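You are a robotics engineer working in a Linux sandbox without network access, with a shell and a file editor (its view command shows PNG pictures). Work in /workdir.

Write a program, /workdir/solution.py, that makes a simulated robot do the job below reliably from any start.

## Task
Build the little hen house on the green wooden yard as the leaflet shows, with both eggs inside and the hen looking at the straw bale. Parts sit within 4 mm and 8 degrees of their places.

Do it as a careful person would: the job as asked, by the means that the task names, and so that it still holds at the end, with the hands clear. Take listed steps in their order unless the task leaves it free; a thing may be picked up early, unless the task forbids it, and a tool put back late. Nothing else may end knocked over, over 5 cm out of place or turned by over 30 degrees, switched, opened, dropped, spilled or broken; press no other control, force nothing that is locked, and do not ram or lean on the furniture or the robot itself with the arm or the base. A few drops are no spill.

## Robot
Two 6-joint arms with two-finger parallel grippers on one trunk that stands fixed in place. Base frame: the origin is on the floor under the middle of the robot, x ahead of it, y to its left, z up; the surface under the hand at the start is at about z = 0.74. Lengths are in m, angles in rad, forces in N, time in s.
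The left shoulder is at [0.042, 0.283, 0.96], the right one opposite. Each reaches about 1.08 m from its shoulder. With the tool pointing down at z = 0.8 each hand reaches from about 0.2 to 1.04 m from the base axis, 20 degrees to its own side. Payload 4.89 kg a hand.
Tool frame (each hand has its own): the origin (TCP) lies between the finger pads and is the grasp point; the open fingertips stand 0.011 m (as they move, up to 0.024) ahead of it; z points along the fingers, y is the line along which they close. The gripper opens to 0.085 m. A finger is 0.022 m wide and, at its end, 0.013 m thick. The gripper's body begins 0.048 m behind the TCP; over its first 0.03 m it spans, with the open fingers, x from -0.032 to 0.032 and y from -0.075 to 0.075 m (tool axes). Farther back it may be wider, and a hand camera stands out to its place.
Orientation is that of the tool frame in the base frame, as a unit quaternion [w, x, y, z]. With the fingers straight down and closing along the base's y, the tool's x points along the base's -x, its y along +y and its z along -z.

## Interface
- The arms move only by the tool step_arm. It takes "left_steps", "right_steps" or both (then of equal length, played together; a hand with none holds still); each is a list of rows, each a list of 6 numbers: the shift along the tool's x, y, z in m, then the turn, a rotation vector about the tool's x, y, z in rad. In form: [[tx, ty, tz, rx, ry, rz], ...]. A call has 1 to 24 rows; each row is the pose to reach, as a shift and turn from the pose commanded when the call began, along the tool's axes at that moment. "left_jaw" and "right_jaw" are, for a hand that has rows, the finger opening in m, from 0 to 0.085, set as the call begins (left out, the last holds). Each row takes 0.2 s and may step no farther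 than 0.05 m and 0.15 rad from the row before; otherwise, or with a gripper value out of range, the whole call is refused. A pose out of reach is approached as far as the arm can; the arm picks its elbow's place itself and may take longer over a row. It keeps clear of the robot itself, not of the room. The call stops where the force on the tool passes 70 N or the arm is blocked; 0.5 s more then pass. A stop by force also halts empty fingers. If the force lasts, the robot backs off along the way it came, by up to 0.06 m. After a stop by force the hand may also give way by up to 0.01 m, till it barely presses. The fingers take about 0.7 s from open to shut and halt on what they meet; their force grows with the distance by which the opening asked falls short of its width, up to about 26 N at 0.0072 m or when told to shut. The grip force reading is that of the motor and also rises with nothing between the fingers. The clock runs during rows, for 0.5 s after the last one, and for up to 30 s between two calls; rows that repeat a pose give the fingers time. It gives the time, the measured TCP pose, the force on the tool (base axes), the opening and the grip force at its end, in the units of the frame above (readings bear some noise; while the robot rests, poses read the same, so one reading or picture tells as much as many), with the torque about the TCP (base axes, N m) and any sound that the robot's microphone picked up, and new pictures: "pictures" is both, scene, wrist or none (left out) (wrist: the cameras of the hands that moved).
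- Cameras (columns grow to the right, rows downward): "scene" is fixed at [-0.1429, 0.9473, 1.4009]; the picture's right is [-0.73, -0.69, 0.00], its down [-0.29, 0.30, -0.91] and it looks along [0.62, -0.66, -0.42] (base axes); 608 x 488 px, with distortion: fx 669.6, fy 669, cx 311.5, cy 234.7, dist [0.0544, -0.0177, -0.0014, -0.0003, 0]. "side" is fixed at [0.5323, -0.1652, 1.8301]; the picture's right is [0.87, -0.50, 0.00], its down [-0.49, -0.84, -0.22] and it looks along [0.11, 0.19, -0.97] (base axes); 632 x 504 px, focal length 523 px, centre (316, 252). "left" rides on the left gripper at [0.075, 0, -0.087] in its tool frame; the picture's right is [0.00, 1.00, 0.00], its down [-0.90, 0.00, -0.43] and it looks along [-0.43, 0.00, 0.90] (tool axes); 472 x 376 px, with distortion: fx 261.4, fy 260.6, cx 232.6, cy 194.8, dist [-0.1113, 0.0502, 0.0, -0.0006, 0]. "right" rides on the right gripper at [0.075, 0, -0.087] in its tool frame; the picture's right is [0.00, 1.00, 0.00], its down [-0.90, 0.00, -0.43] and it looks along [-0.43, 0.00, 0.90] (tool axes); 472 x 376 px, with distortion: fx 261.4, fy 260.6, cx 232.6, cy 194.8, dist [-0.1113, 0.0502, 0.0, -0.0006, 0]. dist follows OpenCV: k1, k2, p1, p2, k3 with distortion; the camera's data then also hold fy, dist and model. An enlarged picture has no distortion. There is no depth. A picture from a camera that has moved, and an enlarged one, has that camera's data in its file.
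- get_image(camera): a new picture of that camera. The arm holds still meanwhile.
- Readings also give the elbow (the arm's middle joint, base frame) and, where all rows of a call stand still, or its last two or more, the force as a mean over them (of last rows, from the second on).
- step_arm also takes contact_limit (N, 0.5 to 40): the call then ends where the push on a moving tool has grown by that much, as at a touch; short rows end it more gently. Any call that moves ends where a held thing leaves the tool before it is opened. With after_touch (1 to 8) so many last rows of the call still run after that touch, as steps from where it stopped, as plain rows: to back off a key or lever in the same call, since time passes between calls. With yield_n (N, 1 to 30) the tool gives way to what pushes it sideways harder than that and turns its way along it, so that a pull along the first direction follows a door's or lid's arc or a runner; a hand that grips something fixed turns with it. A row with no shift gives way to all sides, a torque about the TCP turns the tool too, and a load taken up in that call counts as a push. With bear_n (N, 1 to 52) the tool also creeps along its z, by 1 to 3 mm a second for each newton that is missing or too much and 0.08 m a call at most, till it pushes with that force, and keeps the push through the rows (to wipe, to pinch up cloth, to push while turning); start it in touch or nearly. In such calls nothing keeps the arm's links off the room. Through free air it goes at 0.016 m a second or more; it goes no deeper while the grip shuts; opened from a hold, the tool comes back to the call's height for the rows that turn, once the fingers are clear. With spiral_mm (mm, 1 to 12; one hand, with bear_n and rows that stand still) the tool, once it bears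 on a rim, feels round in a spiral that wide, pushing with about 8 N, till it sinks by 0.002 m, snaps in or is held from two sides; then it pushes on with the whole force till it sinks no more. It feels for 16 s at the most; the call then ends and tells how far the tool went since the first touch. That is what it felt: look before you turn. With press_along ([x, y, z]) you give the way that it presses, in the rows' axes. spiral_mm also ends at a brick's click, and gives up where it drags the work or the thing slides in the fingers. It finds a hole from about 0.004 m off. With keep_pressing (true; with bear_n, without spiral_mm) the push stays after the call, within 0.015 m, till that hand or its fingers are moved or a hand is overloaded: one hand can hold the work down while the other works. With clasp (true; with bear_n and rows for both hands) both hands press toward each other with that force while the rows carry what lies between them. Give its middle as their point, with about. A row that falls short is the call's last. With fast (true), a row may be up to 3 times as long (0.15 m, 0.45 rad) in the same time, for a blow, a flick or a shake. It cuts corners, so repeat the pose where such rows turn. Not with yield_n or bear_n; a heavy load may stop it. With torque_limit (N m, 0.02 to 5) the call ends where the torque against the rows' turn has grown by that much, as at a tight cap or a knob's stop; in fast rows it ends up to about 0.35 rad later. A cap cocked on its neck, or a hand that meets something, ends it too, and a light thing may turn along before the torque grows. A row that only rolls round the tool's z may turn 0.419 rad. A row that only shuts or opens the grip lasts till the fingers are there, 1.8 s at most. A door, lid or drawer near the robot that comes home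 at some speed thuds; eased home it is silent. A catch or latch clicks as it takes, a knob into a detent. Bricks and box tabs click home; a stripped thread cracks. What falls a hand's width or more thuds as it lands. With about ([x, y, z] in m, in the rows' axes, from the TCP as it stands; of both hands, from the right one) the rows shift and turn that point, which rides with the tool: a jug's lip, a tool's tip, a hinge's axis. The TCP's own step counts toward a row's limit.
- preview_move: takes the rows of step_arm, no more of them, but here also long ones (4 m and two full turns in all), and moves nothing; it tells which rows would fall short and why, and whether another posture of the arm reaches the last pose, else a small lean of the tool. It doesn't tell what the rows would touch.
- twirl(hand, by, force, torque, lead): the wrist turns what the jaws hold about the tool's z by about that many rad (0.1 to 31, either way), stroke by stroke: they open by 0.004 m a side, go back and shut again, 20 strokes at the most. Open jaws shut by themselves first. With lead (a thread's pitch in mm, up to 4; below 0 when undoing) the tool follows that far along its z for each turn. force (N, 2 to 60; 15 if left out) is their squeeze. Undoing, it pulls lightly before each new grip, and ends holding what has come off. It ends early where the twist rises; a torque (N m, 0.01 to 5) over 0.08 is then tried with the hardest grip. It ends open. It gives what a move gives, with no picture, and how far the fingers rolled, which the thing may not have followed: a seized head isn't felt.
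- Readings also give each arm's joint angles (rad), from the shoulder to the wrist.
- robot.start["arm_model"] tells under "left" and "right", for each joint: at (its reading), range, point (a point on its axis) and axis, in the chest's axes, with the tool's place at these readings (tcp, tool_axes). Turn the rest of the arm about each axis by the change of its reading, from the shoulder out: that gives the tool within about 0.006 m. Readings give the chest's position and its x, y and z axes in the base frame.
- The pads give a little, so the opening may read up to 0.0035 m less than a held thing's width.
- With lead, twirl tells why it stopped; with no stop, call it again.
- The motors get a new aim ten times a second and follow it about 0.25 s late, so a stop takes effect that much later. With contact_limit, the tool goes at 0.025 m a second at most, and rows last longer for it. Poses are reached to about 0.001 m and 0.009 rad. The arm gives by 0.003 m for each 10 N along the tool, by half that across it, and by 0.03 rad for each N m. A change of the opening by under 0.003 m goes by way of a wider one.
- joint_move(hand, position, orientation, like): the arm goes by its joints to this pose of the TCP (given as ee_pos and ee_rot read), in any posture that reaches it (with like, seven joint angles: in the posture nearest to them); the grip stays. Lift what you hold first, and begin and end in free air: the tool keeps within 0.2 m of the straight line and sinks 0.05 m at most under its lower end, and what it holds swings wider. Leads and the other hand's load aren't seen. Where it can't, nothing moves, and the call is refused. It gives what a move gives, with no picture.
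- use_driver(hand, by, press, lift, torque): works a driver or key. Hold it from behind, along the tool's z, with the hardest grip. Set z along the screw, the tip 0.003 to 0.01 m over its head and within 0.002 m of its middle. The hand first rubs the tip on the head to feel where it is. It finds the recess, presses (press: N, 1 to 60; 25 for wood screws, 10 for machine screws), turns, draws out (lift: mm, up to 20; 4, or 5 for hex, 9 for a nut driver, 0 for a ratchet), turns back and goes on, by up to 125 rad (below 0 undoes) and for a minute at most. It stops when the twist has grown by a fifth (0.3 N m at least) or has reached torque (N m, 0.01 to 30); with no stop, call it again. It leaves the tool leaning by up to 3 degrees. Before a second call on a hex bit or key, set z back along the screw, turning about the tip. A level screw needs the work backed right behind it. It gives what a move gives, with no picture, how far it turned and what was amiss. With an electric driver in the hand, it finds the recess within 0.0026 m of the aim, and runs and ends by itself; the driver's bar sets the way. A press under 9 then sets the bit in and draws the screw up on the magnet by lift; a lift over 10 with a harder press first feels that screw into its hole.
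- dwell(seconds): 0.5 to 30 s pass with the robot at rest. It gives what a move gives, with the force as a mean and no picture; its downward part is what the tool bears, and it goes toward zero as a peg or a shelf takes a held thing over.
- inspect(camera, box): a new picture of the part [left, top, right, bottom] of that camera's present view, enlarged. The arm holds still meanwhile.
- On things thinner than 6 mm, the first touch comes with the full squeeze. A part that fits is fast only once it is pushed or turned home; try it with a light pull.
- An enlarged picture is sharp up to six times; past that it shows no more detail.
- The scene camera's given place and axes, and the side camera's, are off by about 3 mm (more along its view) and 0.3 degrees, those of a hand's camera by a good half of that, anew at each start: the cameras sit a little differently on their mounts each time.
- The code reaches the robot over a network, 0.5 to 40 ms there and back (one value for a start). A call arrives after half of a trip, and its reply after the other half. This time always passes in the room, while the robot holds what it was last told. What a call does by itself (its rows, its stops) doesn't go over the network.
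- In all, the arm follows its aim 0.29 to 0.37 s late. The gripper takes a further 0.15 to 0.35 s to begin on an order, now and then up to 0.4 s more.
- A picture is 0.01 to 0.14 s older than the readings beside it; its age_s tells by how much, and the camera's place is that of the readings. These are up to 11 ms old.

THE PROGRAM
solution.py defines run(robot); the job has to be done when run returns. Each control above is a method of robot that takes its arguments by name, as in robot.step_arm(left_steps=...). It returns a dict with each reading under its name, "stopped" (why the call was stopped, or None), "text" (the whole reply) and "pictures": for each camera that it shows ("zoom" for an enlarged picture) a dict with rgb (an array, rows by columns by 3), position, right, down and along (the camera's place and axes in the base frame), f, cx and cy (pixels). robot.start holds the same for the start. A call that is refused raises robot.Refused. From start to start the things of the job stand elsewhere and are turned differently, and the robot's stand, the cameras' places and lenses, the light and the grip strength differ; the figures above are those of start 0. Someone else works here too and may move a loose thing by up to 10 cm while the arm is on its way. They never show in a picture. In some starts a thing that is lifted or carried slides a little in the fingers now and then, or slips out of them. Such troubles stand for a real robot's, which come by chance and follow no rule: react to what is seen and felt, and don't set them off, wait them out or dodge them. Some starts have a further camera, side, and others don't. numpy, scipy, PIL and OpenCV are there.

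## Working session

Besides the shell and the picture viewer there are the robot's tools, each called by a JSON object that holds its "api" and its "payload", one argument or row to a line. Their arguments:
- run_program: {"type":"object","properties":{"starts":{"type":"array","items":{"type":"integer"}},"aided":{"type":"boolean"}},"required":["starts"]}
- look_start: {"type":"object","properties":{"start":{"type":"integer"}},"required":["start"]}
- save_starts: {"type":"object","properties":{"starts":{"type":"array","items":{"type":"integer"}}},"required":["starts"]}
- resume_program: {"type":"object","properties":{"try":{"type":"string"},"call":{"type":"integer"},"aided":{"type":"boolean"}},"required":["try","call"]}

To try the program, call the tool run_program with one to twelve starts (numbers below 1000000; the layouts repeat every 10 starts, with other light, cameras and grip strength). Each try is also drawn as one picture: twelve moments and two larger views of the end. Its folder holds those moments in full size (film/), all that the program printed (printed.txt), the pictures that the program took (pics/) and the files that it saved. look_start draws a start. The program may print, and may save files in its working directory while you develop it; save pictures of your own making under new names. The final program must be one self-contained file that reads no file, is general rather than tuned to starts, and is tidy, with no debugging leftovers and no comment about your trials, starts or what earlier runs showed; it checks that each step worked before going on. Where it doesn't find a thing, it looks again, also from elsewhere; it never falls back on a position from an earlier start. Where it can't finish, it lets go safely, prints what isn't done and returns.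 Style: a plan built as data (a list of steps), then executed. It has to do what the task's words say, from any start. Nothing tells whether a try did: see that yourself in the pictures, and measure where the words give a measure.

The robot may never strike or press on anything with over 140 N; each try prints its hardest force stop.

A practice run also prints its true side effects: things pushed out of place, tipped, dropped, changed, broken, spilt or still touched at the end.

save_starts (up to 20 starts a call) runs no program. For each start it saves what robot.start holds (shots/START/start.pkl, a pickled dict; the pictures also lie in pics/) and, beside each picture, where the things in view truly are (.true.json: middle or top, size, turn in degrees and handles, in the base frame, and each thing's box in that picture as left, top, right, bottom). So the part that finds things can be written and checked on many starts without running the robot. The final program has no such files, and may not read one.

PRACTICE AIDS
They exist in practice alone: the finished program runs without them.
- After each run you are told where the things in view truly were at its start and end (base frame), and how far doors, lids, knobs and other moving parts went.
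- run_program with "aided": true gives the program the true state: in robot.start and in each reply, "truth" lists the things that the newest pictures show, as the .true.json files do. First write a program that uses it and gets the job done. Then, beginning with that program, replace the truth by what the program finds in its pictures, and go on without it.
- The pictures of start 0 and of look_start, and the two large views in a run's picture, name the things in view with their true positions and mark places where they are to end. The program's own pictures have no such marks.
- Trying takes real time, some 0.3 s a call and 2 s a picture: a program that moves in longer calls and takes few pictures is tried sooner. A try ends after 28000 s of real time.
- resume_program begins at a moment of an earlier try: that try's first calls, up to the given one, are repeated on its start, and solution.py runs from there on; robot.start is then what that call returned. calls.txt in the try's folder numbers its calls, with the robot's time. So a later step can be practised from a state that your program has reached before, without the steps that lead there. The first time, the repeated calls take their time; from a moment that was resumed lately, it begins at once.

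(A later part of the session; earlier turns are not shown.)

```bash
cd /workdir; ls runs/012_start45 runs/012_start45/film | head -50; cat runs/012_start45/printed.txt | head -30; cat runs/012_start45/calls.txt | cut -c1-160 | sed -n 1,60p; cat runs/012_start40/log.txt | cut -c1-200 | head -120
```

```text
runs/012_start45:
calls.txt
film
film.png
log.txt
ov
pics
printed.txt
solution.py

runs/012_start45/film:
00_0s.png
01_29s.png
02_71s.png
03_95s.png
04_172s.png
05_241s.png
06_401s.png
07_508s.png
08_715s.png
09_885s.png
10_1161s.png
11_1231s.png
Traceback (most recent call last):
  File "solution.py", line 1896, in run
    (EXPERIMENT(b) if 'EXPERIMENT' in globals() else b.work()); b.finish()
     ~~~~~~~~~~^^^
  File "solution.py", line 1903, in EXPERIMENT
    for step in PLAN[:4]: b.build(step)
                          ~~~~~~~^^^^^^
  File "solution.py", line 1866, in g
    try: r = f(self, *a, **k)
             ~^^^^^^^^^^^^^^^
  File "solution.py", line 1730, in build
    raise Trouble(f"the {step.name} won't go in")
<run_path>.Trouble: the nest won't go in
1 2.4 s step_arm
2 4.3 s step_arm
3 4.3 s get_image
4 7.0 s step_arm
5 9.9 s step_arm
6 9.9 s get_image
7 15.5 s step_arm
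8 20.6 s step_arm
9 20.6 s inspect
10 23.7 s step_arm
11 23.8 s inspect
12 29.3 s step_arm
13 30.2 s step_arm
14 30.2 s inspect
15 34.3 s step_arm
16 34.3 s inspect
17 39.3 s step_arm
18 44.2 s step_arm
19 44.2 s inspect
20 47.3 s step_arm
21 47.3 s inspect
22 52.9 s step_arm
23 53.7 s step_arm
24 53.7 s inspect
25 57.9 s step_arm
26 57.9 s inspect
27 63.7 s step_arm
28 68.2 s step_arm
29 68.2 s get_image
30 70.8 s step_arm
31 70.8 s get_image
32 73.5 s step_arm
33 73.5 s get_image
34 75.9 s step_arm
35 75.9 s get_image
36 81.1 s step_arm
37 81.1 s get_image
38 83.8 s step_arm
39 83.8 s get_image
40 88.8 s step_arm
41 93.1 s step_arm
42 93.1 s get_image
43 95.4 s step_arm
44 95.4 s get_image
45 98.2 s step_arm
46 98.2 s get_image
47 100.7 s step_arm
48 100.7 s get_image
49 105.9 s step_arm
50 105.9 s get_image
51 108.6 s step_arm
52 108.6 s get_image
53 125.0 s step_arm
54 125.0 s inspect
55 130.8 s step_arm
56 131.7 s step_arm
57 131.7 s inspect
58 136.7 s step_arm
59 136.7 s inspect
60 158.6 s step_arm
   0/   1 find_yard 
  11/   4  rated [('YARD', 1838, 0.63), ('YARD', -1838, 0.05), ('YARD', -1989, 0.04), ('YARD', -2041, 0.03)] [727.7  26.9 772.7] tilt 0.0 yaw 0.3 ov/001_r_YARD
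  57/   6  fit [-2.72 -1.75  1.   -0.    0.   -0.18] [-1.16  0.36  0.19  0.03 -0.15  0.02] [-0.38 -1.99 -3.93  0.1  -0.04 -0.08] ov/002_fit
  57/   7 recover 
  57/   7  find_lost 
  57/   7   survey 
 106/  10    rated [('LEAF', 2411, 0.75), ('LEAF', 756, 0.47), ('LEAF', 614, 0.44), ('LEAF', 301, 0.39)] [253.8  90.3 -27.7] tilt 0.0 yaw 7.4 ov/003_r_LEAFLET
 106/  14    rated [('POST', 2418, 0.75), ('POST', 1246, 0.73), ('POST', 129, 0.39), ('POST', 66, 0.36)] [ -1.9 176.8 -25.5] tilt 0.0 yaw -0.0 ov/004_r_POST_RACK
 106/  18    rated [('WALL', 410, 0.43), ('WALL', -422, 0.26), ('WALL', -614, 0.23), ('WALL', -648, 0.24)] [  82.1 -280.2  -24.8] tilt 0.0 yaw 0.0 ov/005_r_WALL_RACK
 106/  21    rated [('TRAY', 993, 0.67), ('TRAY', 117, 0.38), ('TRAY', 88, 0.37), ('TRAY', 0, 0.0)] [ -81.4 -336.   -25.2] tilt 0.0 yaw -0.0 ov/006_r_TRAY
 143/  23    measure POST_RACK share 0.78 w 1199 moved [-0.15  0.04  0.37] [-0.   -0.    0.02] [ -2.1 176.9 -25.1] tilt 0.0 yaw -0.0 ov/007_POST_RACK
 143/  23    rated [('post', 615, 0.66)] [-114.4  177.2  -21.7] tilt 0.2 yaw -0.0 
 143/  23    rated [('post', 591, 0.78)] [-39.5 176.9 -21.9] tilt 0.1 yaw -0.2 
 143/  23    rated [('post', 718, 0.72)] [ 35.2 176.7 -21.9] tilt 0.1 yaw -0.1 
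 143/  24    rated [('post', 614, 0.73)] [110.5 176.9 -21.8] tilt 0.1 yaw -0.0 
 143/  24    rated [('post', 626, 0.67)] [-114.4  177.2  -21.9] tilt 0.2 yaw 0.0 
 143/  24    rated [('post', 587, 0.77)] [-39.5 176.9 -21.9] tilt 0.1 yaw -0.1 
 143/  24    rated [('post', 712, 0.72)] [ 35.2 176.7 -21.9] tilt 0.1 yaw -0.1 
 143/  25    rated [('post', 619, 0.73)] [110.5 176.9 -21.8] tilt 0.1 yaw 0.0 
 167/  26    measure WALL_RACK share 0.44 w 281 moved [ 0.11  0.   -0.22] [-0.   -0.   -0.02] [  82.2 -280.2  -25. ] tilt 0.0 yaw -0.0 ov/008_WALL_RACK
 167/  27    rated [('wind', 445, 0.66), ('plai', 164, 0.49), ('gabl', -634, 0.0), ('door', -698, 0.07)] [  82.3 -390.2  -22. ] tilt 2.3 yaw 0.1 
 167/  28    rated [('door', 378, 0.53), ('plai', 375, 0.72), ('wind', -65, 0.31), ('gabl', -505, 0.0)] [  82.2 -346.   -21.8] tilt 2.6 yaw 0.1 
 167/  29    rated [('wind', 260, 0.56), ('plai', 158, 0.52), ('gabl', -415, 0.0), ('door', -430, 0.13)] [  82.2 -301.6  -22.1] tilt 2.8 yaw 0.1 
 167/  29    rated [('plai', 305, 0.66), ('wind', -311, 0.08), ('gabl', -381, 0.0), ('door', -491, 0.06)] [  82.3 -258.7  -21.8] tilt 1.9 yaw 0.1 
 167/  30    rated [('gabl', -101, 0.27), ('plai', -283, 0.04), ('wind', -437, 0.02), ('door', -678, 0.01)] [  82.4 -214.4   -7.7] tilt 0.2 yaw -0.0 
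 167/  31    rated [('gabl', 488, 0.68), ('plai', -353, 0.0), ('wind', -524, 0.0), ('door', -764, 0.0)] [  82.5 -170.4   -7.8] tilt 0.1 yaw -0.0 
 167/  32    rated [('wind', 555, 0.79), ('plai', 150, 0.49), ('door', -317, 0.17), ('gabl', -443, 0.0)] [  82.2 -390.1  -22. ] tilt 2.3 yaw 0.1 
 167/  33    rated [('door', 627, 0.71), ('plai', 429, 0.8), ('wind', 141, 0.46), ('gabl', -325, 0.0)] [  82.2 -346.   -21.8] tilt 2.6 yaw 0.1 
 167/  33    rated [('wind', 444, 0.77), ('plai', 195, 0.57), ('gabl', -245, 0.0), ('door', -258, 0.17)] [  82.2 -301.6  -22.1] tilt 2.8 yaw 0.1 
 167/  35    rated [('plai', 334, 0.68), ('wind', -312, 0.08), ('gabl', -378, 0.0), ('door', -483, 0.07)] [  82.1 -259.   -21.9] tilt 1.8 yaw 0.1 
 167/  36    rated [('gabl', 70, 0.4), ('plai', -281, 0.05), ('wind', -447, 0.02), ('door', -668, 0.01)] [  82.4 -214.4   -7.7] tilt 0.2 yaw -0.0 
 167/  37    rated [('gabl', 514, 0.7), ('plai', -355, 0.0), ('wind', -515, 0.0), ('door', -765, 0.0)] [  82.5 -170.4   -7.8] tilt 0.1 yaw -0.1 
 191/  39    measure TRAY share 0.77 w 945 moved [-0.27  0.11  0.15] [ 0.   -0.    0.02] [ -81.6 -335.9  -25.1] tilt 0.0 yaw 0.0 ov/009_TRAY
 191/  40    rated [('hen', 176, 0.5), ('egg', -61, 0.02), ('hen', -221, 0.13), ('weat', -259, 0.0), ('weat', -264, 0.0)] [-117.3 -370.1  -20.6] tilt 0.7 yaw -90.1 
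 191/  41    rated [('egg', 65, 0.65), ('weat', -243, 0.0), ('weat', -252, 0.0), ('weat', -273, 0.0), ('weat', -279, 0.0)] [-117.8 -290.   -13.1] tilt 0.3 yaw 0.1 
 191/  42    rated [('egg', -35, 0.11), ('weat', -265, 0.0), ('weat', -274, 0.0), ('weat', -280, 0.0), ('weat', -282, 0.0)] [ -45.5 -383.5  -13.4] tilt 0.2 yaw -0.0 
 191/  44    rated [('egg', 74, 0.7), ('weat', -261, 0.0), ('weat', -268, 0.0), ('weat', -278, 0.0), ('weat', -283, 0.0)] [ -45.9 -289.8  -13. ] tilt 0.4 yaw -0.1 
 191/  45    rated [('hen', 162, 0.49), ('egg', -61, 0.02), ('hen', -219, 0.13), ('weat', -260, 0.0), ('weat', -264, 0.0)] [-117.5 -369.9  -20.6] tilt 0.5 yaw -90.7 
 191/  46    rated [('egg', 65, 0.65), ('weat', -240, 0.0), ('weat', -254, 0.0), ('weat', -274, 0.0), ('weat', -278, 0.0)] [-117.9 -290.1  -13.1] tilt 0.4 yaw 0.0 
 191/  47    rated [('egg', -36, 0.1), ('weat', -266, 0.0), ('weat', -274, 0.0), ('weat', -279, 0.0), ('weat', -280, 0.0)] [ -45.7 -383.6  -13.5] tilt 0.3 yaw -0.0 
 191/  48    rated [('egg', 73, 0.69), ('weat', -262, 0.0), ('weat', -271, 0.0), ('weat', -278, 0.0), ('weat', -285, 0.0)] [ -45.9 -289.9  -13. ] tilt 0.4 yaw -0.1 
 191/  48    find roof
 191/  58     rated [('roof', 2322, 0.73), ('roof', 0, 0.0), ('roof', 0, 0.0), ('roof', -24, 0.19), ('roof', -143, 0.21)] [125.  397.3  29.8] tilt 2.6 yaw 2.1 ov/010_r_roof
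 233/  62     rated [('roof', 1122, 0.67), ('roof', -975, 0.01), ('roof', -1101, 0.02)] [125.  397.   29.3] tilt 2.5 yaw -177.9 ov/011_r_roof
 233/  62     rated [('roof', 1086, 0.66), ('roof', -795, 0.07)] [124.9 397.2  29.8] tilt 2.7 yaw 2.1 ov/012_r_roof
 233/  62    find -> True
 233/  62    find nest
 233/  70     rated [('nest', 2008, 0.75), ('nest', 2001, 0.74), ('nest', 1057, 0.75), ('nest', -101, 0.0), ('nest', -227, 0.0)] [149.2 -92.1 -25.8] tilt 1.4 yaw -176.0 ov/013_r_nest
 265/  74     rated [('nest', 273, 0.77)] [148.9 -92.3  -6.1] tilt 179.8 yaw 3.8 ov/014_r_nest
 265/  75     rated [('nest', 506, 0.75), ('nest', 505, 0.75), ('nest', 276, 0.77)] [149.  -92.3 -26.1] tilt 0.2 yaw -176.3 ov/015_r_nest
 265/  75    find -> True
 265/  75    find weather vane
 265/  80     rated [('weat', -46, 0.3), ('weat', -98, 0.22), ('weat', -108, 0.21), ('weat', -118, 0.2), ('weat', -126, 0.21)] [-136.7 -146.1  -16.2] tilt 107.8 yaw -77.4 ov/016_r_weather_vane
 293/  87     rated [('weat', 344, 0.82), ('weat', -31, 0.05), ('weat', -35, 0.04), ('weat', -40, 0.04), ('weat', -44, 0.07)] [-136.  -145.9  -16.8] tilt 105.5 yaw -77.0 ov/017_r_weather_vane
 293/  87     rated [('weat', 344, 0.82)] [-136.  -145.9  -16.8] tilt 105.5 yaw -77.0 ov/018_r_weather_vane
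 293/  87    find -> True
 293/  87    find straw bale
 293/  94     rated [('stra', 89, 0.47), ('stra', 78, 0.45), ('stra', 60, 0.4), ('stra', 55, 0.4), ('stra', 49, 0.39)] [-150.6 -222.9   -0.4] tilt 99.1 yaw 24.8 ov/019_r_straw_bale
 322/  97     rated [('stra', 108, 0.53)] [-144.7 -236.6    3.3] tilt 178.9 yaw -155.1 ov/020_r_straw_bale
 322/  99     rated [('stra', 120, 0.55), ('stra', 115, 0.54), ('stra', -65, 0.23), ('stra', -100, 0.17), ('stra', -113, 0.17)] [-144.2 -236.8  -26.6] tilt 0.8 yaw -155.3 ov/021_r_straw_bale
 322/  99    find -> True
 322/  99    find ceiling frame
 322/ 103     rated [('ceil', 3481, 0.77), ('ceil', 1201, 0.5), ('ceil', 1061, 0.48), ('ceil', 275, 0.38)] [-55.5 362.9 -25.5] tilt 0.1 yaw -70.3 ov/022_r_ceiling_frame
 351/ 107     rated [('ceil', 1895, 0.76), ('ceil', 638, 0.49), ('ceil', 402, 0.43), ('ceil', -113, 0.32)] [-55.  362.8 -25.7] tilt 0.1 yaw -70.3 ov/023_r_ceiling_frame
 351/ 108     rated [('ceil', 1903, 0.76), ('ceil', 643, 0.49), ('ceil', 468, 0.45), ('ceil', -31, 0.34)] [-55.1 362.8 -25.7] tilt 0.1 yaw -70.3 ov/024_r_ceiling_frame
 351/ 108    find -> True
 351/ 108   survey -> [('LEAFLET', '[253.8  90.3 -27.7] tilt 0.0 yaw 7.4'), ('POST_RACK', '[ -2.1 176.9 -25.1] tilt 0.0 yaw -0.0'), ('WALL_RACK', '[  82.2 -280.2  -25. ] tilt 0.0 yaw -0.0'), ('TRAY', 
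 351/ 108 build ======== nest call 113
 351/ 112  pick_up right cost 74(22) w 68 tip [ 0.  0. 10.] lean 0>-28 cam -176
 369/ 113   measure nest share 0.74 w 196 moved [ 0.29 -0.1  -0.35] [ 0.03 -0.38 -0.05] [149.3 -92.4 -26.4] tilt 0.6 yaw -176.3 ov/025_nest
 379/ 113   move r {'contact_limit': 20} tip [149.6 -92.9  -0.6] tilt 0.6 yaw -176.2 F [-0.1, -0.3, -0.9] w 68.2 
 379/ 113  pick_up -> width 68.2
 388/ 114  measure nest share 0.60 w 226 moved [ 0.01 -0.3  -0.79] [-0.48  1.76 -0.15] [-0.6 -0.7 20.8] tilt 1.8 yaw -179.9 ov/026_nest
 388/ 115  fit [ 0.27  0.07 -0.05  0.05 -0.09  0.01] [ 0.11  0.11 -0.09 -0.02  0.01  0.  ] [ 0.1  -0.08 -0.04  0.02  0.02  0.01] ov/027_fit
 388/ 115  insert lean 2>-18 cam 180
 392/ 115   move r {'contact_limit': 3} tip [ 0.1 -0.1  1.9] tilt 0.3 yaw -179.9 F [-0.1, 0.1, 0.3] w 68.2 
 402/ 115   move r {'contact_limit': 3} tip [-0.3  0.1 -3.3] tilt 0.4 yaw -179.9 F [-0.1, 0.7, -0.5] w 68.2 
 403/ 115   move r {'contact_limit': 6} tip [-0.3  0.2 -3.2] tilt 0.4 yaw -179.9 F [-0.2, -0.2, -0.1] w 68.2 
 404/ 115   move r {'contact_limit': 6} tip [-0.1  0.2 -5.6] tilt 0.2 yaw 179.9 F [-0.3, -0.3, 3.5] w 68.2 
 404/ 115  insert -> True
 408/ 115  measure nest share 0.54 w 159 moved [-0.32  0.01 -0.45] [-0.17 -0.1  -0.26] [-0.4  0.2 -6. ] tilt 0.1 yaw 179.7 ov/028_nest
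 408/ 115 build ======== left egg call 143
 408/ 125  pick_up right cost 116(69) w 25 tip [ 0.  0. 11.] lean 0>-157 cam 180
 427/ 125   measure egg share 0.85 w 32 moved [-1.22 -0.    2.21] [0.13 1.94 0.29] [ -47.7 -289.8  -10.8] tilt 2.3 yaw 0.2 ov/029_egg
 436/ 125   move r {'contact_limit': 20} tip [ -47.3 -289.5   16.3] tilt 2.4 yaw 0.0 F [-0.1, -0.1, 0.2] w 23.8 
 436/ 125  pick_up -> width 23.8
 447/ 127  measure egg share 0.59 w 19 moved [-0.58 -0.18  1.81] [1.11 3.01 2.68] [-0.4 14.3 31.1] tilt 3.3 yaw -3.2 ov/030_egg
 447/ 127  fit [-0.02  0.05 -0.06  0.05  0.15 -0.03] [-0.18 -0.12  0.03 -0.2  -0.45  0.12] [ 0.04 -0.04  0.03  0.01  0.01  0.  ] [ 0.02 -0.07  0.    0.02  0.    0.  ] ov/031_fit
 447/ 127  insert lean 3>20 cam -177
 453/ 127   move r {'contact_limit': 3} tip [-0.8 16.2 14.6] tilt 0.2 yaw -0.0 F [0.0, 0.2, -1.1] w 23.8 
 456/ 127   move r {'contact_limit': 3} tip [-0.6 16.3  9.5] tilt 0.2 yaw -0.0 F [0.0, -0.3, -0.3] w 23.8 
 456/ 127   move r {'contact_limit': 6} tip [-0.6 16.3  9.6] tilt 0.2 yaw -0.0 F [0.2, -0.3, -0.7] w 23.8 
 458/ 127   move r {'contact_limit': 6} tip [-0.6 16.4  8.6] tilt 0.2 yaw -0.0 F [0.0, 0.6, 1.2] w 23.8 CONTACT
 459/ 127   move r {'contact_limit': 12} tip [-0.6 16.4  8.6] tilt 0.2 yaw -0.0 F [-0.5, 0.2, -0.6] w 23.8 
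 460/ 127   move r {'contact_limit': 12} tip [-0.7 16.5  8.5] tilt 0.4 yaw -0.0 F [0.5, 0.4, 8.6] w 23.8 
 462/ 127  insert -> False
 466/ 129  measure egg share 0.60 w 26 moved [-0.26 -0.02  0.36] [-0.88  3.32  0.31] [-1.2 16.1 32.1] tilt 3.3 yaw -0.8 ov/032_egg
 466/ 129  fit [-0.03 -0.02 -0.04 -0.11  0.26  0.08] [ 0.2   0.19  0.16  0.04 -0.59  0.14] [ 0.02 -0.03  0.03  0.01  0.    0.  ] [ 0.01 -0.08 -0.    0.03  0.    0.01] ov/033_fit
 466/ 129  insert lean 7>4 cam -177
 470/ 129   move r {'contact_limit': 3} tip [-0.7 16.3 16.4] tilt 0.2 yaw -0.2 F [-0.6, -0.3, -0.4] w 23.8 
 480/ 129   move r {'contact_limit': 3} tip [-0.4 16.5  8.7] tilt 0.2 yaw -0.2 F [0.0, 0.3, -0.7] w 23.8 
 481/ 129   move r {'contact_limit': 6} tip [-0.3 16.6  9. ] tilt 0.2 yaw -0.2 F [0.1, -0.2, 0.2] w 23.8 
 483/ 129   move r {'contact_limit': 6} tip [-0.2 16.6  8.3] tilt 0.2 yaw -0.2 F [0.0, -0.7, 0.8] w 23.8 CONTACT
 483/ 129   move r {'contact_limit': 12} tip [-0.2 16.6  8.4] tilt 0.2 yaw -0.2 F [-0.2, 0.2, 0.1] w 23.8 
 485/ 129   move r {'contact_limit': 12} tip [ 0.  16.8  8.2] tilt 0.1 yaw -0.2 F [0.0, -0.2, 8.2] w 23.8 
 487/ 129  insert -> False
 490/ 131  measure egg share 0.55 w 20 moved [-0.21 -0.1   0.73] [-1.24  4.3   0.23] [-2.5 16.  32.4] tilt 4.7 yaw -0.2 ov/034_egg
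 490/ 131  fit [ 0.12 -0.02 -0.07 -0.13  0.07 -0.02] [ 0.06  0.04 -0.29  0.07  0.16  0.15] [-0.03  0.05  0.02 -0.   -0.    0.  ] [ 0.05 -0.09 -0.    0.02  0.01  0.02] ov/035_fit
 490/ 131  insert lean 11>-2 cam -177
 496/ 131   move r {'contact_limit': 3} tip [ 0.2 15.9 15.5] tilt 0.3 yaw 0.3 F [-0.6, 1.0, -0.4] w 23.8 
 505/ 131   move r {'contact_limit': 3} tip [-0.6 16.1  9.1] tilt 0.3 yaw 0.3 F [0.6, 0.1, 0.2] w 23.8 
 506/ 131   move r {'contact_limit': 6} tip [-0.6 16.1  9.1] tilt 0.3 yaw 0.3 F [-0.4, -0.6, 0.0] w 23.8 
 507/ 131   move r {'contact_limit': 6} tip [-0.5 16.3  7.8] tilt 0.3 yaw 0.3 F [0.9, -0.4, 0.7] w 23.8 CONTACT
 508/ 131   move r {'contact_limit': 12} tip [-0.6 16.3  7.8] tilt 0.3 yaw 0.3 F [0.1, -0.7, 0.3] w 23.8 
 509/ 131   move r {'contact_limit': 12} tip [-0.  16.5  7.5] tilt 0.3 yaw 0.3 F [0.4, -0.1, 8.1] w 23.8 
 509/ 131  insert -> True
 514/ 132  measure egg share 0.44 w 10 moved [0.39 0.02 0.32] [ 0.3   2.38 -0.44] [-0.3 16.6  7.9] tilt 2.4 yaw -0.1 ov/036_egg
 514/ 132 build ======== right egg call 214
 514/ 145  pick_up right cost 115(69) w 25 tip [ 0.  0. 11.] lean 0>-101 cam -180
 536/ 145   measure egg share 0.84 w 31 moved [-1.04  0.04  2.06] [-0.05  2.02 -0.23] [-119.5 -290.1  -11. ] tilt 2.1 yaw -0.2 ov/037_egg
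```

```bash
cd /workdir; cat src/10_shapes.py src/20_parts.py src/25_plan.py
```

```text
"""Builds the hen house from the leaflet.

The parts are found by fitting their outlines to the hand cameras' pictures. Each step of PLAN takes one part,
measures how it lies in the fingers while the other hand watches, feels it into its place and checks it there.
"""
import contextlib
import functools
import itertools
from collections import Counter
from dataclasses import dataclass, field, replace

import cv2
import numpy as np
from scipy.spatial import ConvexHull
from scipy.spatial.transform import Rotation

MM = 0.001
DEG = np.pi / 180
X, Y, Z = np.eye(3)
GREEN, BLUE, GREY, WOOD, PINK, YELLOW, ORANGE, ANY = range(8)


# ---------------------------------------------------------------- poses

def pose(position=(0, 0, 0), rotation=np.eye(3)):
    matrix = np.eye(4)
    matrix[:3, :3], matrix[:3, 3] = rotation, position
    return matrix


def shift(x=0.0, y=0.0, z=0.0):
    return pose((x, y, z))


def shift_mm(x=0.0, y=0.0, z=0.0):
    return shift(x * MM, y * MM, z * MM)


def from_rotvec(vector):
    return Rotation.from_rotvec(vector).as_matrix()


def to_rotvec(rotation):
    return Rotation.from_matrix(rotation).as_rotvec()


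def turn(axis, degrees):
    return pose(rotation=from_rotvec(axis * degrees * DEG))


def squared(matrix):
    """The pose with its axes made exactly square."""
    return pose(matrix[:3, 3], Rotation.from_matrix(matrix[:3, :3]).as_matrix())


def inverse(matrix):
    return pose(-matrix[:3, :3].T @ matrix[:3, 3], matrix[:3, :3].T)


def apply(matrix, points):
    return np.asarray(points) @ matrix[:3, :3].T + matrix[:3, 3]


def nudged(matrix, twist):
    """The pose shifted and turned about its own origin, along the base's axes."""
    return pose(matrix[:3, 3] + twist[:3], from_rotvec(twist[3:]) @ matrix[:3, :3])


def difference(goal, matrix):
    """The twist that nudges a pose onto the goal."""
    return np.r_[goal[:3, 3] - matrix[:3, 3], to_rotvec(goal[:3, :3] @ matrix[:3, :3].T)]


def turn_between(one, other):
    """By how many degrees two poses are turned from each other."""
    return norm(difference(one, other)[3:]) / DEG


def norm(vectors):
    return np.linalg.norm(vectors, axis=-1)


def unit(vectors):
    return vectors / np.maximum(norm(vectors), 1e-12)[..., None]


def heading(vector):
    return np.arctan2(vector[1], vector[0]) / DEG


def angle(one, other):
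    return np.arccos(np.clip(one @ other, -1, 1)) / DEG


def swing(start, end):
    """The shortest turn that takes one direction to another, as a rotation vector."""
    return unit(np.cross(start, end)) * angle(start, end)[..., None] * DEG


# ---------------------------------------------------------------- shapes

class Solid:
    """The convex hull of points given in mm, less any convex holes."""

    def __init__(self, points, colour=ANY, holes=()):
        points = np.asarray(points, float) * MM
        hull = ConvexHull(points)
        _, first, face = np.unique(hull.equations.round(6) + 0.0, axis=0, return_index=True, return_inverse=True)
        self.normals, self.offsets = hull.equations[first, :3], hull.equations[first, 3]
        self.corners, self.colour, self.holes = points[hull.vertices], colour, holes
        self.low, self.high = points.min(0), points.max(0)
        self.centre, self.volume = (self.low + self.high) / 2, hull.volume
        self.radius = norm(points - self.centre).max()
        edges, sides = [], []
        for index, (triangle, neighbours) in enumerate(zip(hull.simplices, hull.neighbors)):
            for k, other in enumerate(neighbours):
                if face[index] < face[other]:
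                    edges.append(points[np.delete(triangle, k)])
                    sides.append((face[index], face[other]))
        self.edges, self.sides = np.array(edges), np.array(sides)

    def span(self, origin, rays):
        """Where each ray enters and leaves the hull, and through which faces."""
        slope = rays @ self.normals.T
        slope[slope == 0] = 1e-12
        depth = -(self.normals @ origin + self.offsets) / slope
        entering, leaving = np.where(slope < 0, depth, -np.inf), np.where(slope > 0, depth, np.inf)
        return entering.max(1), leaving.min(1), entering.argmax(1), leaving.argmin(1)

    def cast(self, origin, rays):
        """The distance along each ray to the surface, and the surface's normal there."""
        near, far, face, _ = self.span(origin, rays)
        normal = self.normals[face]
        for hole in self.holes:
            begin, end, _, wall = hole.span(origin, rays)
            inside = (begin <= near + 1e-6) & (near < end)
            near[inside], normal[inside] = end[inside], -hole.normals[wall[inside]]
        return np.where((near < far - 1e-6) & (near > 0), near, np.inf), normal

    def distance(self, points):
        """A lower bound on each point's distance from the solid, negative inside it."""
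        distance = (self.normals @ points.T + self.offsets[:, None]).max(0)
        beside = norm(np.maximum(np.abs(points - self.centre) - (self.high - self.centre), 0))
        distance = np.where(beside > 0, np.maximum(distance, beside), distance)
        for hole in self.holes:
            walls = (self.corners @ hole.normals.T + hole.offsets).max(0) > 1e-6
            distance = np.maximum(distance, -(hole.normals[walls] @ points.T + hole.offsets[walls, None]).max(0))
        return distance


class Shape:
    """A rigid body made of solids; the first one has its main colour."""

    def __init__(self, *solids):
        self.solids, self.colour = solids, solids[0].colour
        self.corners = np.vstack([solid.corners for solid in solids])
        self.centre = (self.corners.min(0) + self.corners.max(0)) / 2
        self.radius = norm(self.corners - self.centre).max()

    def wire(self):
        """Points along the edges."""
        edges = np.concatenate([piece.edges for solid in self.solids for piece in (solid, *solid.holes)])
        points = np.vstack([np.linspace(a, b, int(norm(b - a) / (3.5 * MM)) + 2) for a, b in edges])
        return points[np.unique((points / (2.5 * MM)).round(), axis=0, return_index=True)[1]]

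    def distance(self, points):
        return np.min([solid.distance(points) for solid in self.solids], axis=0)

    def clearance(self, points, limit):
        """The least distance of the points from the shape, or the limit if they are all farther off."""
        points = within(points, self.corners.min(0), self.corners.max(0), limit)
        for solid in self.solids if len(points) else ():
            near = within(points, solid.low, solid.high, limit)
            if len(near):
                limit = min(limit, solid.distance(near).min())
        return limit


def within(points, low, high, margin):
    """Those of the points that lie in a box or near it."""
    inside = np.abs(points - (low + high) / 2) < (high - low) / 2 + max(margin, 0)
    return points[inside[:, 0] & inside[:, 1] & inside[:, 2]]


@dataclass(eq=False)
class Thing:
    shape: Shape
    pose: np.ndarray

    @property
    def centre(self):
        return apply(self.pose, self.shape.centre)

    @property
    def corners(self):
        return apply(self.pose, self.shape.corners)


def gap(thing, others, limit):
    """The room between a thing and the nearest of some others, up to a limit; negative where they overlap."""
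    low, high = thing.corners.min(0), thing.corners.max(0)
    for other in others:
        corners = other.corners
        if limit > 0 and np.all(corners.min(0) < high + limit) and np.all(corners.max(0) > low - limit):
            relative = inverse(other.pose) @ thing.pose
            limit = other.shape.clearance(apply(relative, thing.shape.wire), limit)
            limit = thing.shape.clearance(apply(inverse(relative), other.shape.wire), limit)
    return limit


def cast(things, origin, rays):
    """For unit rays from one origin: distance, index of the thing hit (-1: none), its colour and normal."""
    depth, owner = np.full(len(rays), np.inf), np.full(len(rays), -1)
    colour, normal = np.full(len(rays), ANY), np.zeros((len(rays), 3))

    def passing(centre, radius, directions):
        return np.flatnonzero(centre @ centre - np.maximum(directions @ centre, 0) ** 2 < radius ** 2)

    for index, thing in enumerate(things):
        near = passing(thing.centre - origin, thing.shape.radius, rays)
        if not len(near):
            continue
        start, directions = apply(inverse(thing.pose), origin), rays[near] @ thing.pose[:3, :3]
        for solid in thing.shape.solids:
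            some = passing(solid.centre - start, solid.radius, directions)
            if len(some):
                distance, facing = solid.cast(start, directions[some])
                closer = distance < depth[near[some]]
                hit = near[some][closer]
                depth[hit], owner[hit], colour[hit] = distance[closer], index, solid.colour
                normal[hit] = facing[closer] @ thing.pose[:3, :3].T
    return depth, owner, colour, normal


def box(x, y, z):
    """The corners of a box; each extent is a range, or a width about zero."""
    return list(itertools.product(*[(-s / 2, s / 2) if np.isscalar(s) else s for s in (x, y, z)]))


def moved(points, x=0.0, y=0.0, z=0.0):
    return np.asarray(points, float) + (x, y, z)


def ring(a, b=None, sides=20):
    angles = np.arange(sides) * 2 * np.pi / sides
    return np.c_[a * np.cos(angles), (b or a) * np.sin(angles)]


def lathe(*profile, sides=20):
    """The points of a body turned about z, from (radius, height) pairs."""
    return np.vstack([np.c_[ring(radius, sides=sides), np.full(sides, height)] for radius, height in profile])


def sheet(outline, thickness):
    """The points of an outline in x and z, given a thickness along y."""
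    return [(x, y, z) for x, z in outline for y in (-thickness / 2, thickness / 2)]


def slab(length, width, heights, rounding):
    """The points of a box whose upright edges are rounded."""
    return [(a * (length / 2 - rounding) + x, b * (width / 2 - rounding) + y, z)
            for a in (-1, 1) for b in (-1, 1) for x, y in ring(rounding, sides=12) for z in heights]


# ---------------------------------------------------------------- the kit, in mm

class Part(Shape):
    """A kind of part.

    pinches: where fingers can close on it, each as (direction, width, point midway between the pads);
    rounds: the same for its solids that are round about z, each as (direction, width, the solid's index);
    twins: the poses that lay the part onto itself; depth: how far it sinks into its place."""

    def __init__(self, name, *solids, twins, depth, pinches=(), rounds=()):
        super().__init__(*solids)
        self.name, self.twins, self.depth, self.pinches, self.rounds = name, twins, depth * MM, pinches, rounds


def about_z(count):
    return [turn(Z, 360 * k / count) for k in range(count)]


def either_way_up(height):
    return about_z(2) + [shift_mm(z=height) @ turn(axis, 180) for axis in (X, Y)]


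def wall(name, length, *features, holes=()):
    return Part(name, Solid(box(length, 4, (0, 79)), PINK, holes), *features,
                pinches=[(Y, 4, (0, 0, 0)), (Z, 79, (0, 0, 39.5))], twins=about_z(2), depth=81)


def disc(radius, height, thickness, colour):
    return Solid(sheet(ring(radius) + (0, height), thickness), colour)


CORNERS = list(itertools.product((-1, 1), repeat=2))
BOARD_TOP, TABLE_TOP = -25.5, -33.5

YARD = Shape(
    Solid(moved(slab(220, 240, (BOARD_TOP, 0), 6), -35), GREEN,
          [Solid(moved(box(18.7, 18.7, (-17, 0)), 50 * x, 60 * y)) for x, y in CORNERS]
          + [Solid(box(39, 69, (-5.5, 0))), Solid(moved(box(15, 20.9, (-14, 0)), -105, -60)),
             Solid(moved(box(29.2, 45.2, (-8, 0)), -105, 65))]),
    Solid(box((-143, -55), 40, (0, 0.1)), WOOD))
BRACKETS = Shape(*[Solid(moved(box(a, b, (BOARD_TOP, -15.5)), x * (119 - a / 2) - 35, y * (129 - b / 2)), WOOD)
                   for x, y in CORNERS for a, b in ((38, 8), (8, 38))])
GROUND = Shape(Solid(box((-165, 175), 840, (TABLE_TOP, BOARD_TOP))), Solid(box((-200, 500), 1800, (-80, TABLE_TOP))))
POST_RACK, WALL_RACK, TRAY = (Shape(Solid(box(*size, (0, 17)), GREY)) for size in ((285, 42), (160, 260), (128, 148)))
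PATCH = Shape(Solid(box(240, 240, (0, 20))))
LEAFLET = Shape(Solid(sheet([(0, 0), (150, 260), (160, 260), (160, -8), (5, -8)], 420), GREY))

NEST = Part(
    'nest', Solid(slab(38, 68, (0, 20), 2), ORANGE, [Solid(moved(lathe((12.3, 20), (12.3, 11)), 0, y)) for y in (-16, 16)]),
    pinches=[(X, 38, (0, 0, 0)), (Y, 68, (0, 0, 0)), (Z, 20, (0, 0, 10))], twins=about_z(2), depth=5.5)
EGG = Part(
    'egg', Solid(lathe((5.5, 0), (8.2, 1.6), (10.4, 4.2), (12, 8), (12.5, 12), (12, 17), (10.4, 22), (7.4, 27),
                       (4.2, 30.3), (1.5, 31.8), sides=16), GREY),
    rounds=[(X, 25, 0)], twins=about_z(8), depth=8)
POST = Part(
    'post', Solid(box(18, 18, (0, 17)), GREY), Solid(box(8.2, 8.2, (17, 98)), GREY),
    *[Solid(moved(box(6.5, 6.5, (17, 98)), 5.75 * x, 5.75 * y), GREY) for x, y in CORNERS],
    Solid(lathe((2.9, 98), (2.9, 104), (1.7, 107), sides=12), WOOD),
    pinches=[(X, 18, (0, 0, 0))], twins=about_z(4), depth=17)
PLAIN_WALL = wall('plain wall', 110)
WINDOW_WALL = wall('window wall', 90, disc(16, 52.5, 4.2, GREY), disc(12, 52.5, 4.4, ANY))
DOOR_WALL = wall('doorway wall', 110, Solid(box(56, 4, (0, 62)), GREY, [Solid(box(48, 4, (0, 58)))]),
                 holes=[Solid(box(56, 4, (0, 62)))])
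FRAME = Part(
    'ceiling frame',
    Solid(box(124, 144, (0, 10)), WOOD,
          [Solid(box(68, 88, (0, 10)))] + [Solid(moved(box(4.6, 61.3, (0, 10)), x)) for x in (-50, 50)]
          + [Solid(moved(lathe((3.7, 0), (3.7, 10), sides=12), 50 * x, 60 * y)) for x, y in CORNERS]),
    pinches=[(X, 28, (48, 0, 0)), (Y, 28, (0, 58, 0)), (Z, 10, (0, 0, 5))], twins=either_way_up(10), depth=9)
GABLE = Part(
    'gable', Solid(sheet([(-74, 0), (74, 0), (0, 50)], 4), YELLOW), Solid(box(60, 4, (-9, 0)), YELLOW), disc(8, 20, 4.2, GREY),
    pinches=[(Y, 4, (0, 0, 0)), (Z, 59, (0, 0, 20.5))], twins=about_z(2), depth=9)
ROOF = Part(
    'roof',
    *[Solid([(x, side * y, z) for x in (-72, 72) for y, z in ((0, 0), (86, -58), (88, -55), (0, 4.4))], BLUE) for side in (-1, 1)],
    Solid(box(144, 16, (-1, 24.5)), GREY, [Solid(lathe((3.4, 11.5), (3.4, 24.5), sides=12))]),
    Solid([(x, y, z) for x in (-46, 46) for y, z in ((0, 0), (20.7, -14), (-20.7, -14))], WOOD),
    pinches=[(Y, 16, (0, 0, 0)), (unit(np.array([0, 58, 86])), 3.6, (0, 0, 2.2))], twins=about_z(2), depth=14)
BALE = Part(
    'straw bale', Solid(box(27.7, 43.6, (0, 29.8)), YELLOW),
    pinches=[(X, 28, (0, 0, 0)), (Y, 44, (0, 0, 0)), (Z, 30, (0, 0, 15))], twins=either_way_up(29.8), depth=8)
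HEN = Part(
    'hen', Solid(sheet(ring(22.3, 16.3, 24) + (0, 33), 14), ORANGE), Solid(box(20, 14, (0, 18)), ORANGE),
    Solid(sheet([(-22, 34), (-29.3, 53.3), (-28.3, 56.3), (-20.3, 57.3), (-10, 43)], 14), ORANGE),
    Solid(sheet([(5.6, 45), (8.2, 59.3), (10.7, 62.3), (14.7, 63.6), (19.7, 62.8), (22.7, 60.3), (23.7, 56.3), (21.5, 36)], 14),
          ORANGE),
    Solid(sheet([(8.2, 62), (8.2, 67), (10.5, 69), (22, 69), (24.2, 67), (24.2, 62)], 5), ORANGE),
    Solid(sheet([(23, 51.7), (23, 58), (31, 54.5)], 5), YELLOW),
    pinches=[(Y, 14, (0, 0, 0)), (X, 45, (0, 0, 0))], twins=about_z(1), depth=14)
VANE = Part(
    'weather vane', Solid(lathe(*[(9 * np.cos(a), 9 * np.sin(a)) for a in np.linspace(-51, 80, 8) * DEG], sides=16), YELLOW),
    Solid(lathe((3, -7), (3, -16.5), (1.8, -19), sides=12), WOOD), Solid(lathe((2, 8), (2, 23), sides=12), YELLOW),
    Solid(box((-18, 14), 3, (21, 25)), YELLOW), Solid(sheet([(14, 16), (14, 30), (26, 23)], 3), YELLOW),
    Solid(sheet([(-26, 16), (-26, 30), (-17.5, 25), (-17.5, 21)], 3), YELLOW),
    pinches=[(Y, 3, (0, 0, 0))], rounds=[(X, 6, 1)] + [(turn(Y, tilt)[:3, 0], 18, 0) for tilt in (0, -20, 20)],
    twins=about_z(1), depth=12)

# What each holder's slots can take, and how it stands there.
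SEATS = {
    POST_RACK: {POST: [shift_mm(x, 0, 4) for x in (-112.5, -37.5, 37.5, 112.5)]},
    WALL_RACK: {part: [shift_mm(0, y, z) for y in (-110, -66, -22, 22, 66, 110)]
                for part, z in ((DOOR_WALL, 4), (WINDOW_WALL, 4), (PLAIN_WALL, 4), (GABLE, 17.5))},
    TRAY: {EGG: [shift_mm(36 * x, 46 * y, 12) for x, y in CORNERS],
           HEN: [shift_mm(36 * x, 34 * y, 4) @ turn(Z, way) for x, y in CORNERS for way in (-90, 90)],
           VANE: [shift_mm(36 * x, 34 * y, 24) @ turn(Z, way) for x, y in CORNERS for way in (0, 90, 180, 270)]}}


def tip_depth(opening):
    """How far ahead of the TCP the fingertips stand."""
    return np.sqrt(0.0575 ** 2 - (opening / 2 - 0.0057) ** 2) - 0.033


@functools.lru_cache(maxsize=None)
def gripper(opening):
    """The hand in its tool frame, for an opening in whole mm."""
    pad, tip = opening / 2, tip_depth(opening * MM) / MM

    def pair(width, *outline):
        return [Solid([(x, side * y, z) for x in (-width / 2, width / 2) for y, z in outline]) for side in (-1, 1)]

    return Shape(
        *pair(22, (pad, tip), (pad + 7.5, tip), (pad + 13.5, tip - 6), (pad + 13.5, tip - 40), (pad, tip - 40)),
        *pair(30, (pad + 1, tip - 40), (pad + 15, tip - 38), (pad + 33, tip - 47), (pad + 33, tip - 57), (pad + 3, tip - 57)),
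        *pair(39, (pad + 2.5, tip - 46), (pad + 16, tip - 46), (21, -84), (7, -84)),
        *pair(26, (62, -35), (76, -35), (71, -95), (40, -92), (40, -78)),
        Solid(box(60, 46, (-102, -48)) + box(64, 84, (-102, -78))), Solid(lathe((39, -102), (39, -170), sides=12)),
        Solid(box((-57, -30), 36, (-124, -84))),
        Solid(box((62, 99), 36, (-118, -91)) + box((75, 90), 36, (-91, -84)) + box((35, 40), 12, (-128, -116))))


def hand_at(tool, opening):
    return Thing(gripper(int(np.clip(round(opening / MM), 0, 85))), tool)


# ---------------------------------------------------------------- the leaflet's steps

@dataclass(eq=False)
class Step:
    """Put a part at a place, given in the yard's frame; `on` names the steps whose parts receive it."""
    name: str
    part: Part
    place: np.ndarray
    on: tuple = ()


def at(x, y, z, yaw=0):
    return shift_mm(x, y, z) @ turn(Z, yaw)


# The yard's frame has its origin on the yard under the middle of the house; the path leads to the front along -x.
POSTS = ('back left post', 'back right post', 'front left post', 'front right post')
PLAN = [
    Step('nest', NEST, at(0, 0, -5.5)),
    Step('left egg', EGG, at(0, 16, 5.5), on=('nest',)),
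    Step('right egg', EGG, at(0, -16, 5.5), on=('nest',)),
    Step('back left post', POST, at(50, 60, -17)),
    Step('back right post', POST, at(50, -60, -17)),
    Step('front left post', POST, at(-50, 60, -17)),
    Step('front right post', POST, at(-50, -60, -17)),
    Step('back wall', PLAIN_WALL, at(50, 0, 0, yaw=90), on=POSTS[:2]),
    Step('left wall', WINDOW_WALL, at(0, 60, 0), on=POSTS[::2]),
    Step('right wall', WINDOW_WALL, at(0, -60, 0), on=POSTS[1::2]),
    Step('front wall', DOOR_WALL, at(-50, 0, 0, yaw=90), on=POSTS[2:]),
    Step('ceiling frame', FRAME, at(0, 0, 81), on=POSTS),
    Step('back gable', GABLE, at(50, 0, 91, yaw=90), on=('ceiling frame',)),
    Step('front gable', GABLE, at(-50, 0, 91, yaw=90), on=('ceiling frame',)),
    Step('roof', ROOF, at(0, 0, 141), on=('back gable', 'front gable')),
    Step('straw bale', BALE, at(-105, 65, -8)),
    Step('hen', HEN, at(-105, -60, -14, yaw=90)),
    Step('weather vane', VANE, at(0, 0, 172.5, yaw=-90), on=('roof',)),
]
```

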